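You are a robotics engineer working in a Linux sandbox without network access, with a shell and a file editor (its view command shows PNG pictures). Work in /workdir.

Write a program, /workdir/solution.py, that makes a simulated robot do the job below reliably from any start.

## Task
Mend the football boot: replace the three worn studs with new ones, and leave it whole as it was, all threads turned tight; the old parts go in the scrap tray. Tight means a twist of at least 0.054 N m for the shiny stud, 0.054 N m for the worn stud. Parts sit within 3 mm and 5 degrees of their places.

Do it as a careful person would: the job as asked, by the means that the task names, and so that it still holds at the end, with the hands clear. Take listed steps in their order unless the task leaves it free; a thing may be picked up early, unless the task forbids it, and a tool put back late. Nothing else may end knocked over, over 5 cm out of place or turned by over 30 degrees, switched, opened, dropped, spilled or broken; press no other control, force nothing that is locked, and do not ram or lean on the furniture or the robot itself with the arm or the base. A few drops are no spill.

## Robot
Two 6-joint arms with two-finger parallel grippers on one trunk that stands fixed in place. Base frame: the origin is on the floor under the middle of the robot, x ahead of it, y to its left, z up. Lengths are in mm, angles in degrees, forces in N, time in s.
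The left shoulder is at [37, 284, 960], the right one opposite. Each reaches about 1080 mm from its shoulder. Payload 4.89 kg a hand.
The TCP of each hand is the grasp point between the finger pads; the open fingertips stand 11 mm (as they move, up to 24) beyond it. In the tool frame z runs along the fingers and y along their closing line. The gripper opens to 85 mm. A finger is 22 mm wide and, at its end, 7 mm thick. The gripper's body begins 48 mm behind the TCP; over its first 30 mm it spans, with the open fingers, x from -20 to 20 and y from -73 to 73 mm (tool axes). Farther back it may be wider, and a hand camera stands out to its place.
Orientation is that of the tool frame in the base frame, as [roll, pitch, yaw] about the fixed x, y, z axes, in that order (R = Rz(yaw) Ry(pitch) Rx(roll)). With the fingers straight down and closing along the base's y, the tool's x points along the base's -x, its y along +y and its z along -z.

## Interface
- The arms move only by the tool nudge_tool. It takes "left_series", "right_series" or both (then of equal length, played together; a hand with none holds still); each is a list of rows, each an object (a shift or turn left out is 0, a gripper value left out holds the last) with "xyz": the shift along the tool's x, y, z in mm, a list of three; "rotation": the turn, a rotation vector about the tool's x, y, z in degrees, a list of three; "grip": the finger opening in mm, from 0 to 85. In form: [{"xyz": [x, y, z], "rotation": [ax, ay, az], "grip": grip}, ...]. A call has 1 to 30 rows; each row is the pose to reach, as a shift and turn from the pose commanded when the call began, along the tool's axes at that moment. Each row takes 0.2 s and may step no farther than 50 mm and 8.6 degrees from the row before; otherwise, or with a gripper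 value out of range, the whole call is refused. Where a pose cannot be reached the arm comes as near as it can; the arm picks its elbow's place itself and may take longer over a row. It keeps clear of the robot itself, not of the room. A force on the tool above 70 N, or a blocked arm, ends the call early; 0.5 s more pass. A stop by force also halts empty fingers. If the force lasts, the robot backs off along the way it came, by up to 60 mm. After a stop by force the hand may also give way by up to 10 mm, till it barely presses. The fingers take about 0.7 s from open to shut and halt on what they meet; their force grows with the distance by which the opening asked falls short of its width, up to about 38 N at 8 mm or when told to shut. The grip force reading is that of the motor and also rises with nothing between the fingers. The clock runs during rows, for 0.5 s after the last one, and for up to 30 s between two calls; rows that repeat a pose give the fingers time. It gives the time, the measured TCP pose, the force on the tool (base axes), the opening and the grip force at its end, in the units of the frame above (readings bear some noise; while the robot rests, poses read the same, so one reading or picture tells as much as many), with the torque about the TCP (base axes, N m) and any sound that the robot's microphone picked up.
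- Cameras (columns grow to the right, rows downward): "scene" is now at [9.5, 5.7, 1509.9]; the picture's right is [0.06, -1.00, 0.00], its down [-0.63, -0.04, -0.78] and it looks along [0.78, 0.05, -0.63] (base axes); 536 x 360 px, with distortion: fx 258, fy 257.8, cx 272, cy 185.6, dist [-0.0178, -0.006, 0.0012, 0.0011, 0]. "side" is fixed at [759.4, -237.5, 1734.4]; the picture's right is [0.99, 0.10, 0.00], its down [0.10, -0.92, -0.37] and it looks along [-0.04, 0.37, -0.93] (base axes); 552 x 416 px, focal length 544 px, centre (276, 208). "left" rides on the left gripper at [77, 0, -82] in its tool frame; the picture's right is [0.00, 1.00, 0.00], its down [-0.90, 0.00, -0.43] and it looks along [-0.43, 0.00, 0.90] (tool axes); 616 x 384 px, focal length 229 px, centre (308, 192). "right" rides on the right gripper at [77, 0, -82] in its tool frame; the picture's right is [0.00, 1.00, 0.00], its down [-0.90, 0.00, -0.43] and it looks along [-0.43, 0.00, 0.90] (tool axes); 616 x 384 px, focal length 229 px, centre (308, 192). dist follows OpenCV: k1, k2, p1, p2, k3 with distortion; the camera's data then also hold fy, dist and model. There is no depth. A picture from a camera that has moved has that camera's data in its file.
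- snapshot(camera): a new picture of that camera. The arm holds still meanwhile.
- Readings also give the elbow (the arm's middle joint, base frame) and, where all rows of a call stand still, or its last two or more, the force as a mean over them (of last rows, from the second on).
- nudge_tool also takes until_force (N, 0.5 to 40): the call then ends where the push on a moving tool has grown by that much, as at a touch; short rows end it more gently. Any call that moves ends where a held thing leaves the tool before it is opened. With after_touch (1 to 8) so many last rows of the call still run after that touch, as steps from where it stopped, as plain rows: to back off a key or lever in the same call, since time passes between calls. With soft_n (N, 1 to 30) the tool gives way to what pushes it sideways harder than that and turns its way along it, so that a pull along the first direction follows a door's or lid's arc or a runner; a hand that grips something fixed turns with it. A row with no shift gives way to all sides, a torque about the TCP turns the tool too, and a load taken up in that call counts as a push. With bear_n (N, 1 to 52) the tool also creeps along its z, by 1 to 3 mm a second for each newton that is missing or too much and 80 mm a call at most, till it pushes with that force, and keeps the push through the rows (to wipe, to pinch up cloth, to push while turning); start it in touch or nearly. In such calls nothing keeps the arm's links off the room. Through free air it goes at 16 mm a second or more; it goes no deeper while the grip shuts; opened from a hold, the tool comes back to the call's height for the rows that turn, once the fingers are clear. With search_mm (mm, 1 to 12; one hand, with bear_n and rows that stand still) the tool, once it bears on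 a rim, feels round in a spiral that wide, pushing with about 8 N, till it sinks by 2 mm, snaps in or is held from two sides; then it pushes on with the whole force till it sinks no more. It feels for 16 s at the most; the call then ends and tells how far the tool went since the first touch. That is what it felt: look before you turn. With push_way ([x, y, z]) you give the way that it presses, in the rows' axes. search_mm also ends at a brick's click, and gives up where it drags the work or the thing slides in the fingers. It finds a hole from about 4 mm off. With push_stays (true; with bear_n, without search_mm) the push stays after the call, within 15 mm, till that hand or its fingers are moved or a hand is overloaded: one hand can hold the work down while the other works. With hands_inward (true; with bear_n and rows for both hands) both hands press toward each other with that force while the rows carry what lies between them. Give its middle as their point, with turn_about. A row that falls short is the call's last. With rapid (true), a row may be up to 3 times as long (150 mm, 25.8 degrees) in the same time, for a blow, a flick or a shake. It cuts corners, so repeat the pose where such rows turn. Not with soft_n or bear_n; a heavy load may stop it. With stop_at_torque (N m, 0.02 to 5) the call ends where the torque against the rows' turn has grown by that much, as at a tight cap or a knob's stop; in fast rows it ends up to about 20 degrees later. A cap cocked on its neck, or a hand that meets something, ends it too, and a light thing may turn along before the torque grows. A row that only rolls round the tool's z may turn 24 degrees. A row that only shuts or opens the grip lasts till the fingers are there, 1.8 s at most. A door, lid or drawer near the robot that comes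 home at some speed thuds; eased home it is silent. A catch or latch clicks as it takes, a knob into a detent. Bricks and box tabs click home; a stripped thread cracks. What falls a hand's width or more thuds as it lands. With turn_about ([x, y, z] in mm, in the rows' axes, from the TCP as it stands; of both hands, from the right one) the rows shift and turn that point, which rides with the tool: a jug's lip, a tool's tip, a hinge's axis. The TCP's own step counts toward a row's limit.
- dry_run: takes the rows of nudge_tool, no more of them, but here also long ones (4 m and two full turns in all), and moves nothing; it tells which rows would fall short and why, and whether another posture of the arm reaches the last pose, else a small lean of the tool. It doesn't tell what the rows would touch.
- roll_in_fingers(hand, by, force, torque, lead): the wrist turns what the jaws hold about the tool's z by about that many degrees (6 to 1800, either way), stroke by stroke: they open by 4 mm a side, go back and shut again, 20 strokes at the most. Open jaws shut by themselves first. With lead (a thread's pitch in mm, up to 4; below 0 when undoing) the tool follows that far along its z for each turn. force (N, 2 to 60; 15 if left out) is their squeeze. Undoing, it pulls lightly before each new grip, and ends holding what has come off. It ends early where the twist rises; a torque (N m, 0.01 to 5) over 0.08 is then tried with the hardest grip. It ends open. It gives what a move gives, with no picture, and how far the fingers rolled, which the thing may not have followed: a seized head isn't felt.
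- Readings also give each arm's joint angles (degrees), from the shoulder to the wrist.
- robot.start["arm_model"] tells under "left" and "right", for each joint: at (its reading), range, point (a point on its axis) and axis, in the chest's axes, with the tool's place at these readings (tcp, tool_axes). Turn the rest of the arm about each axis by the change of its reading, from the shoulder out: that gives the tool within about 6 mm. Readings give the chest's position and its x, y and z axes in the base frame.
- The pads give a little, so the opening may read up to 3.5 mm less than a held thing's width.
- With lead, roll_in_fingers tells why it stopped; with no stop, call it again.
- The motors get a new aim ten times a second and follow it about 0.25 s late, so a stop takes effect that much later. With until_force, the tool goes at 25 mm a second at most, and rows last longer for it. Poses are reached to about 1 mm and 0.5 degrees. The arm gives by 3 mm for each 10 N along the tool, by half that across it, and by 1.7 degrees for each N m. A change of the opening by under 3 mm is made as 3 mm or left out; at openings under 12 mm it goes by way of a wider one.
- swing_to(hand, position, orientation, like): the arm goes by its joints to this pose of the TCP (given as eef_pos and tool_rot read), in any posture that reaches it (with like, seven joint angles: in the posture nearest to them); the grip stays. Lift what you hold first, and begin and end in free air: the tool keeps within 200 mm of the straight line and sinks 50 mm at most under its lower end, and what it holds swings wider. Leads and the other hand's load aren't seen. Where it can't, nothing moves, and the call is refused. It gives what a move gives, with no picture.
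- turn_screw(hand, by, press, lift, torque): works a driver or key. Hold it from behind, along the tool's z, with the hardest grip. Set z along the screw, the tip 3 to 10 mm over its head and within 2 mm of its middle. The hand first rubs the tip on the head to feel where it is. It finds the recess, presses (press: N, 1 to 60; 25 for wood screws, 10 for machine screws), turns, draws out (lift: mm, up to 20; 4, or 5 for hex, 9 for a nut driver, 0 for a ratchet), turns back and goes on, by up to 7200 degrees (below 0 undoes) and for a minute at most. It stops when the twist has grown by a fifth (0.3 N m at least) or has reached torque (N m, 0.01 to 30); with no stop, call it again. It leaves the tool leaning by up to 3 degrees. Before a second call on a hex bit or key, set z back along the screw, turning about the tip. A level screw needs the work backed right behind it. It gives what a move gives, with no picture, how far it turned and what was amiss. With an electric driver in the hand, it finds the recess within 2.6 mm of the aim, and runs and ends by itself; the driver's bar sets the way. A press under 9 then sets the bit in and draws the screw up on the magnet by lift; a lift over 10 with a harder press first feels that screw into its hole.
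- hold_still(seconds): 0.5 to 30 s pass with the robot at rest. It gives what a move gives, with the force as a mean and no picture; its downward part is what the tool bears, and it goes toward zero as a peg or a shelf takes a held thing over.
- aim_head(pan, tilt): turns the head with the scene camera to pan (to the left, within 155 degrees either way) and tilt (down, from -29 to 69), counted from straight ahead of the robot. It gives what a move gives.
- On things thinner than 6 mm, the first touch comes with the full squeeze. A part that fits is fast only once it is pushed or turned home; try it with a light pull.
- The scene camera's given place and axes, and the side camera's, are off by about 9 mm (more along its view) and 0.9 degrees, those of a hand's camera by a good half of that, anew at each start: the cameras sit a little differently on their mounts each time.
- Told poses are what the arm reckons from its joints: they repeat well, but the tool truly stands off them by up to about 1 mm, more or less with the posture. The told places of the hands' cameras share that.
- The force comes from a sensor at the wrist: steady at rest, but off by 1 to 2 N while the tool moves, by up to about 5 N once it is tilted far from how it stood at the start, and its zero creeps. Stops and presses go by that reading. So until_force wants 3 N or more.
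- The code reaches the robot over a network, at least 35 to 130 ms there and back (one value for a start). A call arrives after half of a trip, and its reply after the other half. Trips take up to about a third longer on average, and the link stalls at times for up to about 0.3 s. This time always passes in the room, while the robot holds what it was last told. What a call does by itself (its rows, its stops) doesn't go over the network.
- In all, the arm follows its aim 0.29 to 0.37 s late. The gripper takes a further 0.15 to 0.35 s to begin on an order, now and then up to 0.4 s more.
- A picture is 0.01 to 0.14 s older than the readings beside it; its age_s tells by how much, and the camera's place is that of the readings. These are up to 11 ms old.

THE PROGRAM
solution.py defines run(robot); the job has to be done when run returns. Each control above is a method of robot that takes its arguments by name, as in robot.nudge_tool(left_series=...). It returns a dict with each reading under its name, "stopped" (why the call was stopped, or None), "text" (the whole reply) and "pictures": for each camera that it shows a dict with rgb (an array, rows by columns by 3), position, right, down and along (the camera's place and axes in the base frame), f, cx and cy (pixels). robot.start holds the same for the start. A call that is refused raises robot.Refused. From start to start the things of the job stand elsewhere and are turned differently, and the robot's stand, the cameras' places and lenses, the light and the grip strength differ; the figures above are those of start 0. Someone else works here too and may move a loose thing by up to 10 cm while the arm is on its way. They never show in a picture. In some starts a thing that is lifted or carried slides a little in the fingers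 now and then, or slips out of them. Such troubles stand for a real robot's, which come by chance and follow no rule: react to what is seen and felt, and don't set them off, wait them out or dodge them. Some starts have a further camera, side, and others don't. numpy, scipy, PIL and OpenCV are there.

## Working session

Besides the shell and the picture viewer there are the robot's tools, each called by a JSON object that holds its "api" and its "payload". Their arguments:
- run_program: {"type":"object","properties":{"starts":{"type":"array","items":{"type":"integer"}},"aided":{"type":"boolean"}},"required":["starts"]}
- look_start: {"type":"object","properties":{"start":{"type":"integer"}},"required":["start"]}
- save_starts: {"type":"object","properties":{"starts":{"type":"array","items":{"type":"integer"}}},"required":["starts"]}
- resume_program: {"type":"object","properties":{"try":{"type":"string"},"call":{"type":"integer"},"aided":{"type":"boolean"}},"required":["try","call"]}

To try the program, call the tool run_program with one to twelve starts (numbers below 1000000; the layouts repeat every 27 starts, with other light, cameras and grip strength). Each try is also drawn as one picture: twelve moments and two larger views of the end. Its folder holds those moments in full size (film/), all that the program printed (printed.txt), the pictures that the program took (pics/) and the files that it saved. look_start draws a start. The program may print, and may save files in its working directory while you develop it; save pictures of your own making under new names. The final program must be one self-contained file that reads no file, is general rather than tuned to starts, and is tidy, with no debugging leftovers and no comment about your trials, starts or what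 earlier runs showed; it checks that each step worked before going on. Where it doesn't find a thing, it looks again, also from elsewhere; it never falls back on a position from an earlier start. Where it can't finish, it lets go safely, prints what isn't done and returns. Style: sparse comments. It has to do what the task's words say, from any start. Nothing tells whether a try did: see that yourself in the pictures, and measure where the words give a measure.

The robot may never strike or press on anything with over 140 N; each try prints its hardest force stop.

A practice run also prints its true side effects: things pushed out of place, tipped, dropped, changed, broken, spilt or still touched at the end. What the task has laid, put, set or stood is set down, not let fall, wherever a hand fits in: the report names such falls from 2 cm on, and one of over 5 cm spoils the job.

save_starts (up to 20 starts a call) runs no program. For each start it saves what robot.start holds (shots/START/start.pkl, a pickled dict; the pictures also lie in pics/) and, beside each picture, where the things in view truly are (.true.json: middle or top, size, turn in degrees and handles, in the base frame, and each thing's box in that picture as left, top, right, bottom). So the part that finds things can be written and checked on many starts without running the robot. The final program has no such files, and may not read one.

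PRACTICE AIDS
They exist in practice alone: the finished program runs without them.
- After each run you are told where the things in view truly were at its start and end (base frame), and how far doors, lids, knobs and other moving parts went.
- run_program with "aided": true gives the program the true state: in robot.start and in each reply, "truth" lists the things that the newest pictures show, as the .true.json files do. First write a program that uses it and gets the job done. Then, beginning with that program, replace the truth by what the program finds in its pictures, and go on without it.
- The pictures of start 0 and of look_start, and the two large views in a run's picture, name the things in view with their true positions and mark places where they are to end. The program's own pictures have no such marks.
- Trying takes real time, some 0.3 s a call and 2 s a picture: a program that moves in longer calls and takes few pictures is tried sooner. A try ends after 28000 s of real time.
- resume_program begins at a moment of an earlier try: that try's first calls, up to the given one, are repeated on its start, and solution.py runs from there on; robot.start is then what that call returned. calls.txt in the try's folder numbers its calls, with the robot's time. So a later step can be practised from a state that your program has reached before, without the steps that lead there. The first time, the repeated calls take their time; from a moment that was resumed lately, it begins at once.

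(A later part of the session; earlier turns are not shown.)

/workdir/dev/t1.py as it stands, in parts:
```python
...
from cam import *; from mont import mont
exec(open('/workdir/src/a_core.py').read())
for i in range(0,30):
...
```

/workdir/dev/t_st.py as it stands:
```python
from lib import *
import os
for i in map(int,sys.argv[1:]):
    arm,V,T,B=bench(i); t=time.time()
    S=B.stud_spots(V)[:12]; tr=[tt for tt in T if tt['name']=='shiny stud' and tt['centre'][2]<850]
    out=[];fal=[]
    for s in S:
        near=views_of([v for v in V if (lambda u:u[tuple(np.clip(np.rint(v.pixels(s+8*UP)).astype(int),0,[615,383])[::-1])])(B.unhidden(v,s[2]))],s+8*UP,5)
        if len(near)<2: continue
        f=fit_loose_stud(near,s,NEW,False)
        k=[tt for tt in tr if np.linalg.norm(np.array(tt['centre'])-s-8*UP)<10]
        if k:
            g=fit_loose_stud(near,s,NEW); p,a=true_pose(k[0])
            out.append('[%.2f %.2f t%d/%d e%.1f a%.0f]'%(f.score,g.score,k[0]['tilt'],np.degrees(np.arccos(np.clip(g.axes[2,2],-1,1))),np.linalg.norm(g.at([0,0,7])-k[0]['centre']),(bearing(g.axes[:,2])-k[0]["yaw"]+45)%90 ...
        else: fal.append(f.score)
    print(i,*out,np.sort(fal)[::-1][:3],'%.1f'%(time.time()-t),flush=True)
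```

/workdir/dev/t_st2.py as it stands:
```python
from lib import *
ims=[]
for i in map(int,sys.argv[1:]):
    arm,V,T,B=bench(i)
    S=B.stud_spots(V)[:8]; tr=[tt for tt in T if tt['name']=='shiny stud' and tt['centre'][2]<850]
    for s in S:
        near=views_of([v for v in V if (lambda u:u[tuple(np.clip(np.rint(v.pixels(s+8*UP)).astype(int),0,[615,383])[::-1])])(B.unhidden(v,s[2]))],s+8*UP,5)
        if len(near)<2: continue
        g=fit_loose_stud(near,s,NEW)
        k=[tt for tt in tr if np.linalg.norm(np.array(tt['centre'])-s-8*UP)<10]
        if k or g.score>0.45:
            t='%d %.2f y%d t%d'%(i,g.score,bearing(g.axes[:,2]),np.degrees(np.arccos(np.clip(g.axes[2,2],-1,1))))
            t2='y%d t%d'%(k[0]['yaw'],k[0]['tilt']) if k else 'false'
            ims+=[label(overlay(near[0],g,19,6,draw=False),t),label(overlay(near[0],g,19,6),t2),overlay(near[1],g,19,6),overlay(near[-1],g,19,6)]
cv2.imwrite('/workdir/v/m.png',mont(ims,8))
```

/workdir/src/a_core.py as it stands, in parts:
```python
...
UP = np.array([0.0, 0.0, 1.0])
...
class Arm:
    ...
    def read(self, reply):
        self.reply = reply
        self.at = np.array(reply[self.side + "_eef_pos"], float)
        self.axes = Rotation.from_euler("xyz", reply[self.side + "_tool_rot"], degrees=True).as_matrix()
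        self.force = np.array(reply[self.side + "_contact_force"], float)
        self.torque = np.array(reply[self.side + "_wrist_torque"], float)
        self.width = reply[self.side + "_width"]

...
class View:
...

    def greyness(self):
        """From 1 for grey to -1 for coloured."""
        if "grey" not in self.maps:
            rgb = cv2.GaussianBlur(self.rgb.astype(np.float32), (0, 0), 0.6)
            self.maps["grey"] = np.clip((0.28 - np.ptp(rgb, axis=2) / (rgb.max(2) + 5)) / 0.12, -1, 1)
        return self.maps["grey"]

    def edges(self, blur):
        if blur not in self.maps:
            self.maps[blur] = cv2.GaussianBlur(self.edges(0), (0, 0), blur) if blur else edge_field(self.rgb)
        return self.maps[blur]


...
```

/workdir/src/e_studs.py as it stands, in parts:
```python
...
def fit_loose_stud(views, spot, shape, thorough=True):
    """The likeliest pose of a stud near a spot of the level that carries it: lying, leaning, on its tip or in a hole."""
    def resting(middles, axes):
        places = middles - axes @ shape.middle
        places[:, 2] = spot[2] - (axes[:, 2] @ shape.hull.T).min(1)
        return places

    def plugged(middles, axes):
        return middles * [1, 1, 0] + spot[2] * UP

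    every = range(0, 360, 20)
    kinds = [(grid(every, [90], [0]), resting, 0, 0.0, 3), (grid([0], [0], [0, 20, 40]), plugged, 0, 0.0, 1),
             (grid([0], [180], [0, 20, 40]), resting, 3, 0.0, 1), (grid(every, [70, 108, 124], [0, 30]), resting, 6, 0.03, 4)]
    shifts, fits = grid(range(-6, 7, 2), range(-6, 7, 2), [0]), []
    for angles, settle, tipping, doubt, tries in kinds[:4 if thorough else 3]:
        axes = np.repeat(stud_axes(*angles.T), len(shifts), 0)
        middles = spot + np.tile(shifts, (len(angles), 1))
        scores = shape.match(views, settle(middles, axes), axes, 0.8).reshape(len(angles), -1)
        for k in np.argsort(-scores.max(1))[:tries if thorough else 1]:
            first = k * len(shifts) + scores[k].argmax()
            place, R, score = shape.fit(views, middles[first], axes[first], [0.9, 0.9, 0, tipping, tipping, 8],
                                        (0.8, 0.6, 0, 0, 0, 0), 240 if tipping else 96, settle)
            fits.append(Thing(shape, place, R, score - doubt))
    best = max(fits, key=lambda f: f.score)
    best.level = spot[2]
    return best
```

View /workdir/v/m.png

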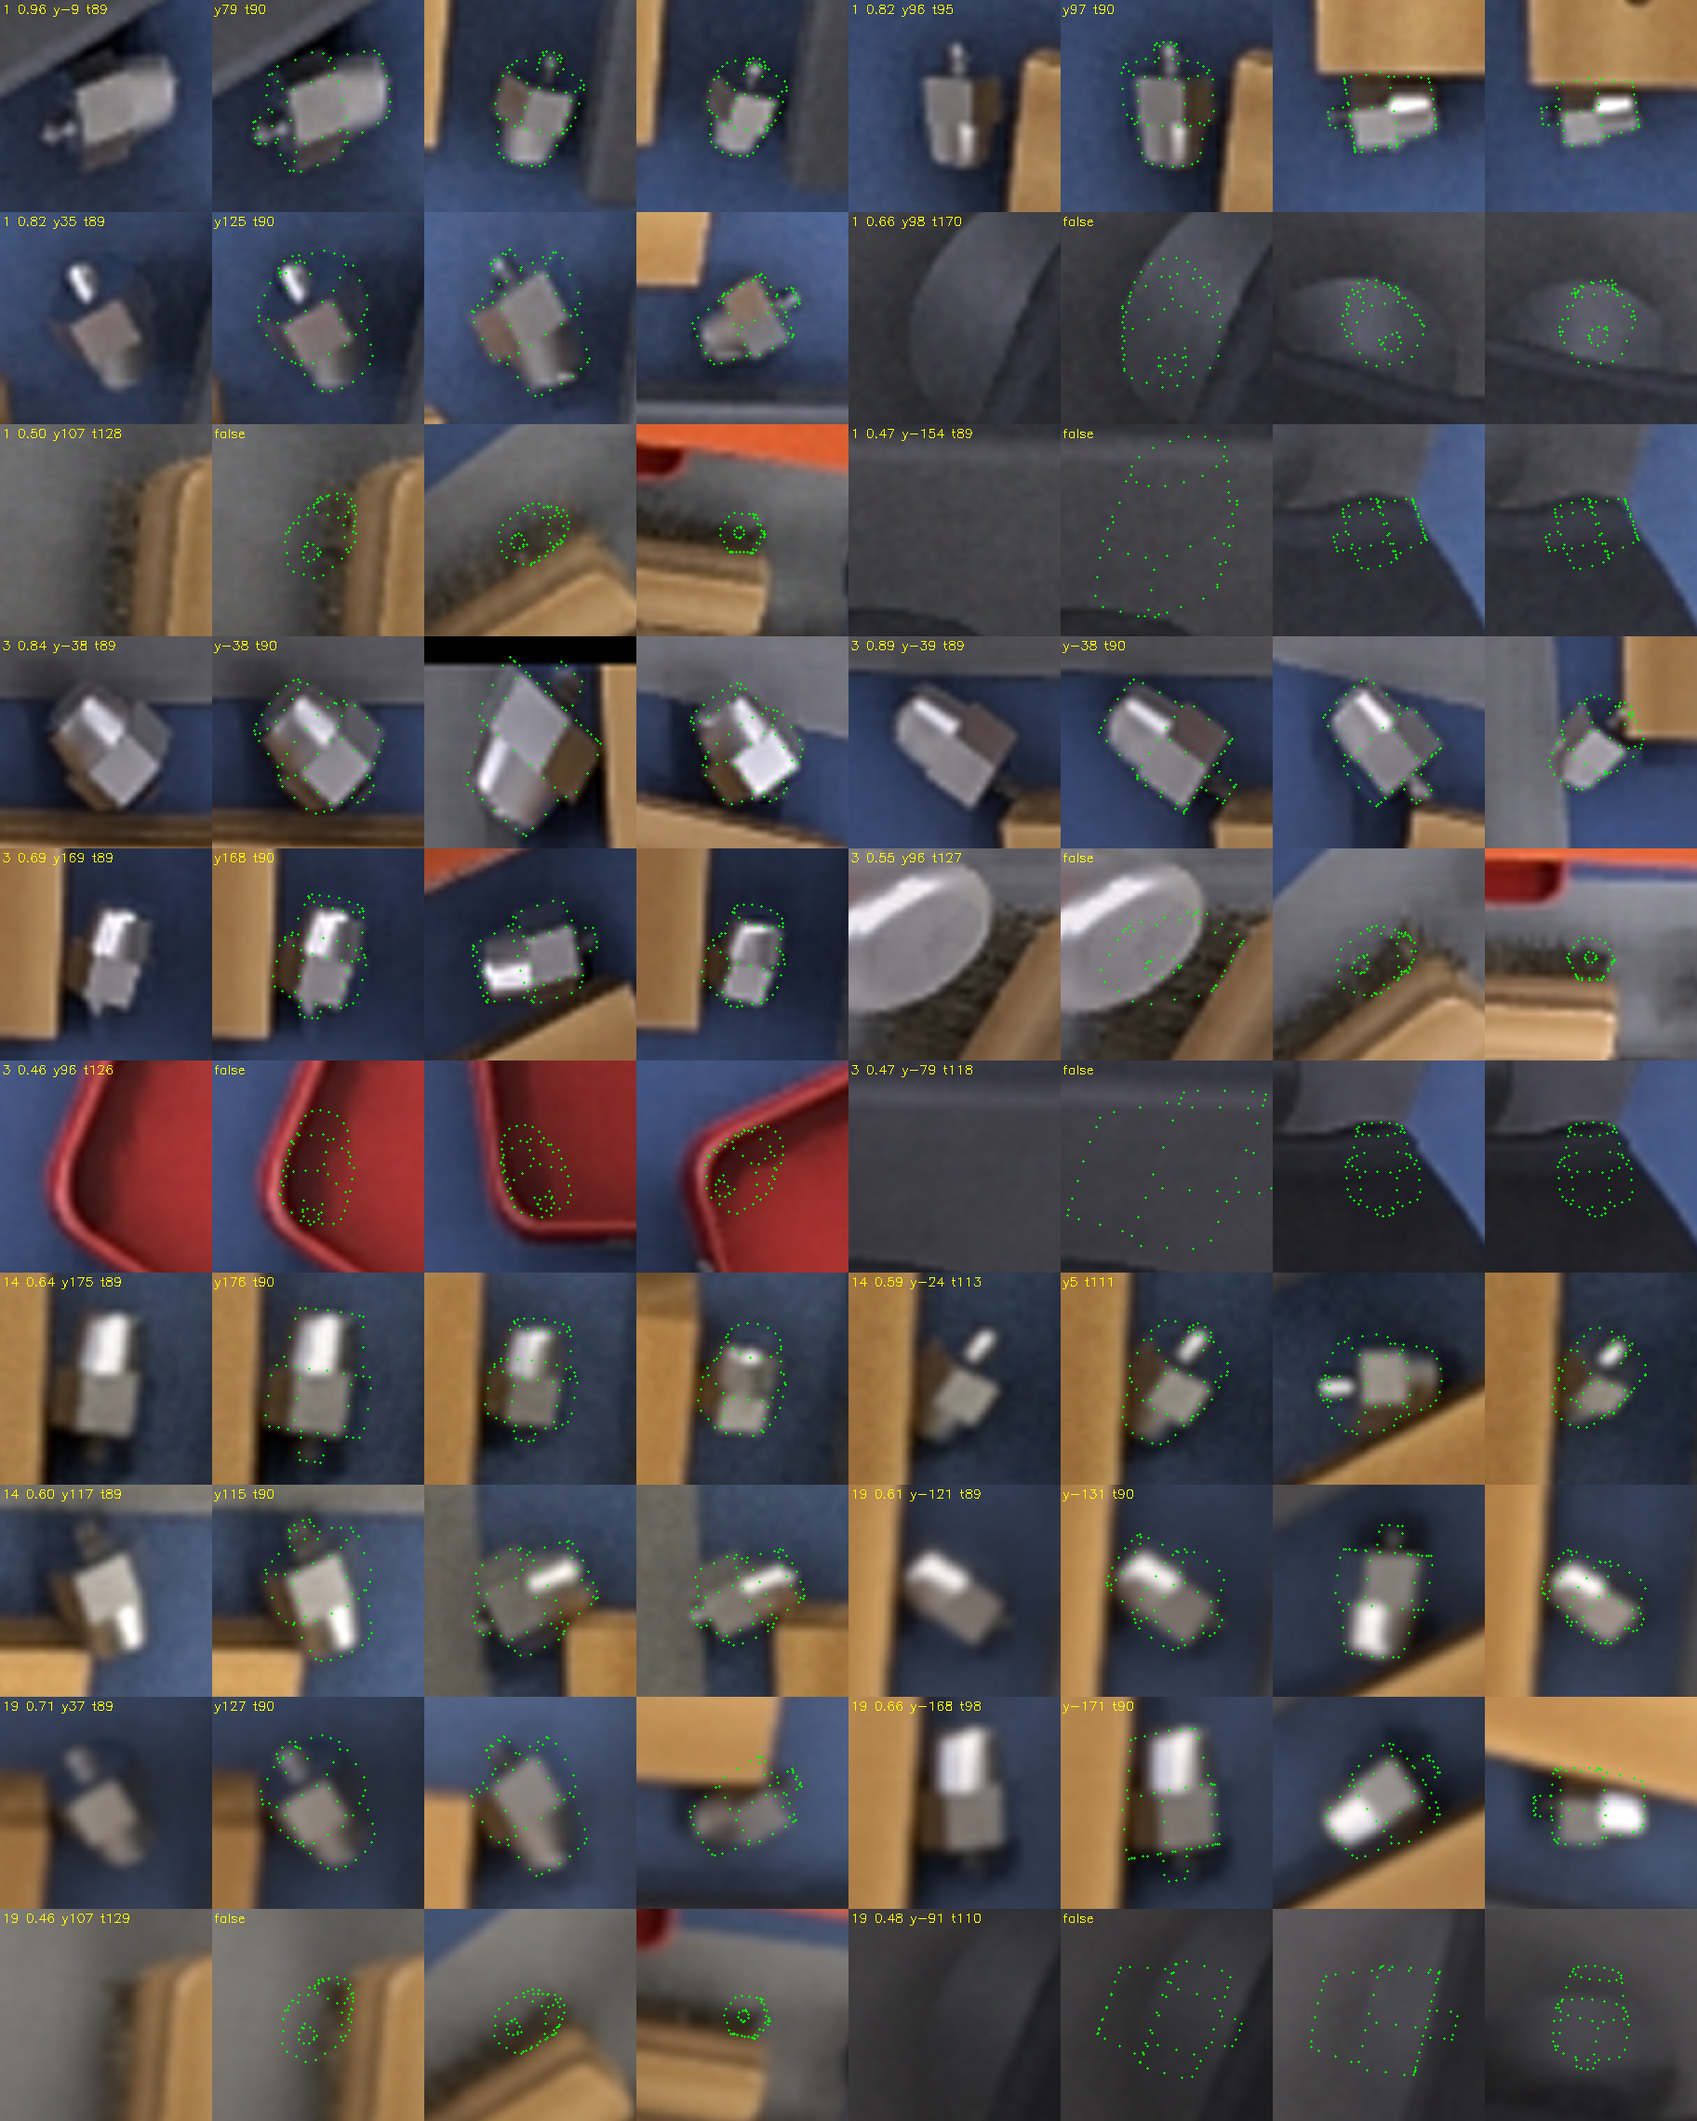

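```bash
cd /workdir && python - <<'E'
p='src/a_core.py'; s=open(p).read()
a=s.index('    def greyness'); b=s.index('    def edges(self')
s=s[:a]+'''    def greyness(self):
        """From -1 for coloured to 1 for grey and lighter than the surroundings."""
        if "grey" not in self.maps:
            rgb = cv2.GaussianBlur(self.rgb.astype(np.float32), (0, 0), 0.6)
            grey = np.clip((0.28 - np.ptp(rgb, axis=2) / (rgb.max(2) + 5)) / 0.12, -1, 1)
            white = np.clip(rgb.min(2) - np.ptp(rgb, axis=2) / 2, 0, 255)
            self.maps["grey"] = np.minimum(grey, np.clip((white - cv2.medianBlur(white.astype(np.uint8), 61)) / 35, 0, 1))
        return self.maps["grey"]

'''+s[b:]
open(p,'w').write(s)
p='src/e_studs.py'; s=open(p).read()
s=s.replace("places[:, 2] = spot[2] - (axes","places[:, 2] = middles[:, 2] - (axes").replace('''    def plugged(middles, axes):
        return middles * [1, 1, 0] + spot[2] * UP
''','''    def plugged(middles, axes):
        return middles
''').replace("[0.9, 0.9, 0, tipping","[0.9, 0.9, 0.4, tipping").replace("6, 0.03, 4)","6, 0.04, 4)")
open(p,'w').write(s)
E
cd dev; (python t_st.py $(seq 0 13) > /tmp/a.txt &) ; python t_st.py $(seq 14 26) > /tmp/b.txt; sleep 20; cat /tmp/a.txt /tmp/b.txt
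```

```text
0 [0.69 0.97 t113/108 e0.7 a43] [0.93 0.93 t90/89 e1.4 a-7] [0.86 0.86 t90/93 e1.9 a-0] [0.51 0.41 0.36] 10.3
1 [0.97 0.97 t90/89 e1.6 a1] [0.79 0.81 t90/95 e2.4 a0] [0.81 0.81 t90/89 e1.6 a0] [0.63 0.63 0.59] 9.9
2 [0.84 0.84 t0/0 e0.4 a0] [0.85 0.85 t0/0 e1.1 a0] [0.65 0.88 t115/117 e1.2 a-41] [0.49 0.28 0.28] 9.9
3 [0.84 0.84 t90/89 e1.5 a-0] [0.90 0.90 t90/89 e1.0 a-1] [0.54 0.69 t90/89 e1.9 a1] [0.54 0.34 0.34] 10.1
4 [0.79 0.79 t90/89 e1.4 a-4] [0.83 0.83 t90/89 e1.1 a2] [0.79 0.80 t90/89 e0.9 a7] [0.7  0.56 0.41] 9.7
5 [0.90 0.90 t90/89 e0.5 a0] [0.97 0.98 t90/89 e0.6 a-21] [0.88 0.94 t90/95 e1.5 a1] [0.32 0.28 0.21] 9.8
6 [0.82 0.82 t0/0 e1.3 a0] [0.93 0.93 t90/89 e0.6 a-1] [0.79 0.83 t90/100 e2.1 a-11] [0.45 0.42 0.41] 9.9
7 [0.80 0.80 t90/89 e1.2 a0] [0.85 0.85 t90/89 e2.0 a-1] [0.86 0.86 t90/89 e1.8 a-1] [0.36 0.25 0.22] 9.6
8 [0.84 0.84 t0/0 e0.5 a0] [0.85 0.85 t90/89 e0.6 a1] [0.62 0.65 t105/102 e4.2 a-0] [0.62 0.56 0.48] 10.0
9 [0.73 0.73 t90/89 e1.2 a0] [0.83 0.83 t90/89 e1.0 a1] [0.84 0.86 t90/95 e2.2 a-3] [0.57 0.41 0.27] 10.1
10 [0.93 0.93 t90/89 e0.8 a-1] [0.71 0.71 t90/89 e0.7 a44] [0.52 0.64 t125/120 e1.3 a-8] [0.55 0.4  0.32] 10.4
11 [0.91 0.91 t90/89 e0.6 a-1] [0.77 0.77 t90/89 e1.0 a-0] [0.79 0.81 t85/85 e1.2 a16] [0.33 0.25 0.23] 9.8
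12 [0.84 0.84 t90/89 e0.9 a-0] [0.85 0.85 t90/89 e0.6 a-2] [0.74 0.74 t90/89 e0.6 a-1] [0.41 0.39 0.35] 10.7
13 [0.69 0.69 t90/89 e1.3 a-0] [0.47 0.56 t69/69 e1.3 a27] [0.43 0.47 t112/113 e1.7 a-41] [0.5  0.39 0.33] 9.2
14 [0.65 0.65 t90/89 e0.9 a-1] [0.50 0.59 t111/113 e2.4 a-29] [0.60 0.60 t90/89 e1.3 a3] [0.37 0.28 0.25] 10.5
15 [0.97 1.00 t90/95 e2.1 a0] [0.97 0.97 t90/89 e2.1 a1] [0.95 0.95 t90/89 e2.2 a-3] [0.46 0.24 0.23] 10.2
16 [0.58 0.74 t90/93 e1.1 a3] [0.64 0.70 t106/107 e1.2 a9] [0.71 0.73 t90/96 e1.6 a-1] [0.43 0.36 0.24] 10.4
17 [0.64 0.70 t128/128 e1.1 a-3] [0.90 0.90 t90/89 e0.9 a-0] [0.88 0.88 t90/89 e0.8 a-10] [0.56 0.49 0.42] 10.2
18 [0.86 0.86 t90/89 e0.3 a1] [0.85 0.86 t90/89 e0.5 a0] [0.93 0.93 t90/89 e0.5 a0] [0.43 0.33 0.31] 9.4
19 [0.61 0.61 t90/89 e2.0 a9] [0.69 0.69 t90/89 e1.9 a1] [0.63 0.65 t90/87 e4.3 a-4] [0.54 0.48 0.25] 10.4
20 [0.85 0.85 t173/179 e1.6 a14] [0.68 0.74 t90/89 e0.8 a1] [0.73 0.73 t90/89 e1.6 a-0] [0.55 0.34 0.31] 9.8
21 [0.79 0.80 t90/94 e1.1 a-4] [0.55 0.60 t75/81 e1.8 a-26] [0.76 0.76 t90/89 e1.2 a-1] [0.47 0.31 0.29] 9.6
22 [0.79 0.79 t90/89 e0.6 a1] [0.69 0.73 t106/105 e1.4 a7] [0.83 0.83 t90/89 e1.1 a-3] [0.5  0.38 0.36] 10.1
23 [0.78 0.78 t0/0 e0.8 a0] [0.93 0.93 t90/89 e1.2 a0] [0.84 0.84 t90/89 e1.2 a0] [0.56 0.32 0.29] 9.9
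24 [0.79 0.79 t0/0 e0.8 a2] [0.80 0.81 t90/89 e0.2 a0] [0.78 0.78 t90/89 e0.7 a5] [0.4  0.38 0.38] 10.4
25 [0.77 0.77 t90/89 e1.0 a33] [0.82 0.82 t90/89 e2.1 a1] [0.66 0.66 t90/89 e0.5 a1] [0.33 0.3  0.28] 10.6
26 [0.84 0.84 t0/0 e1.8 a1] [0.64 0.64 t92/89 e3.4 a-4] [0.72 0.75 t90/97 e2.3 a2] [0.57 0.32 0.28] 10.4
```

```bash
cd /workdir/dev && sed -e 's/\[:8\]/[:12]/; s/if k or g.score>0.45/if not k and g.score>0.53/; s/fit_loose_stud(near,s,NEW)/fit_loose_stud(near,s,NEW,False)/' -e "s/else 'false'/else '%d %d %d'%(*(s-B.plate.place),)/" t_st2.py > t_st3.py && python t_st3.py 1 3 4 8 9 10 17 19 20 23 26
```

```text
(no output)
```

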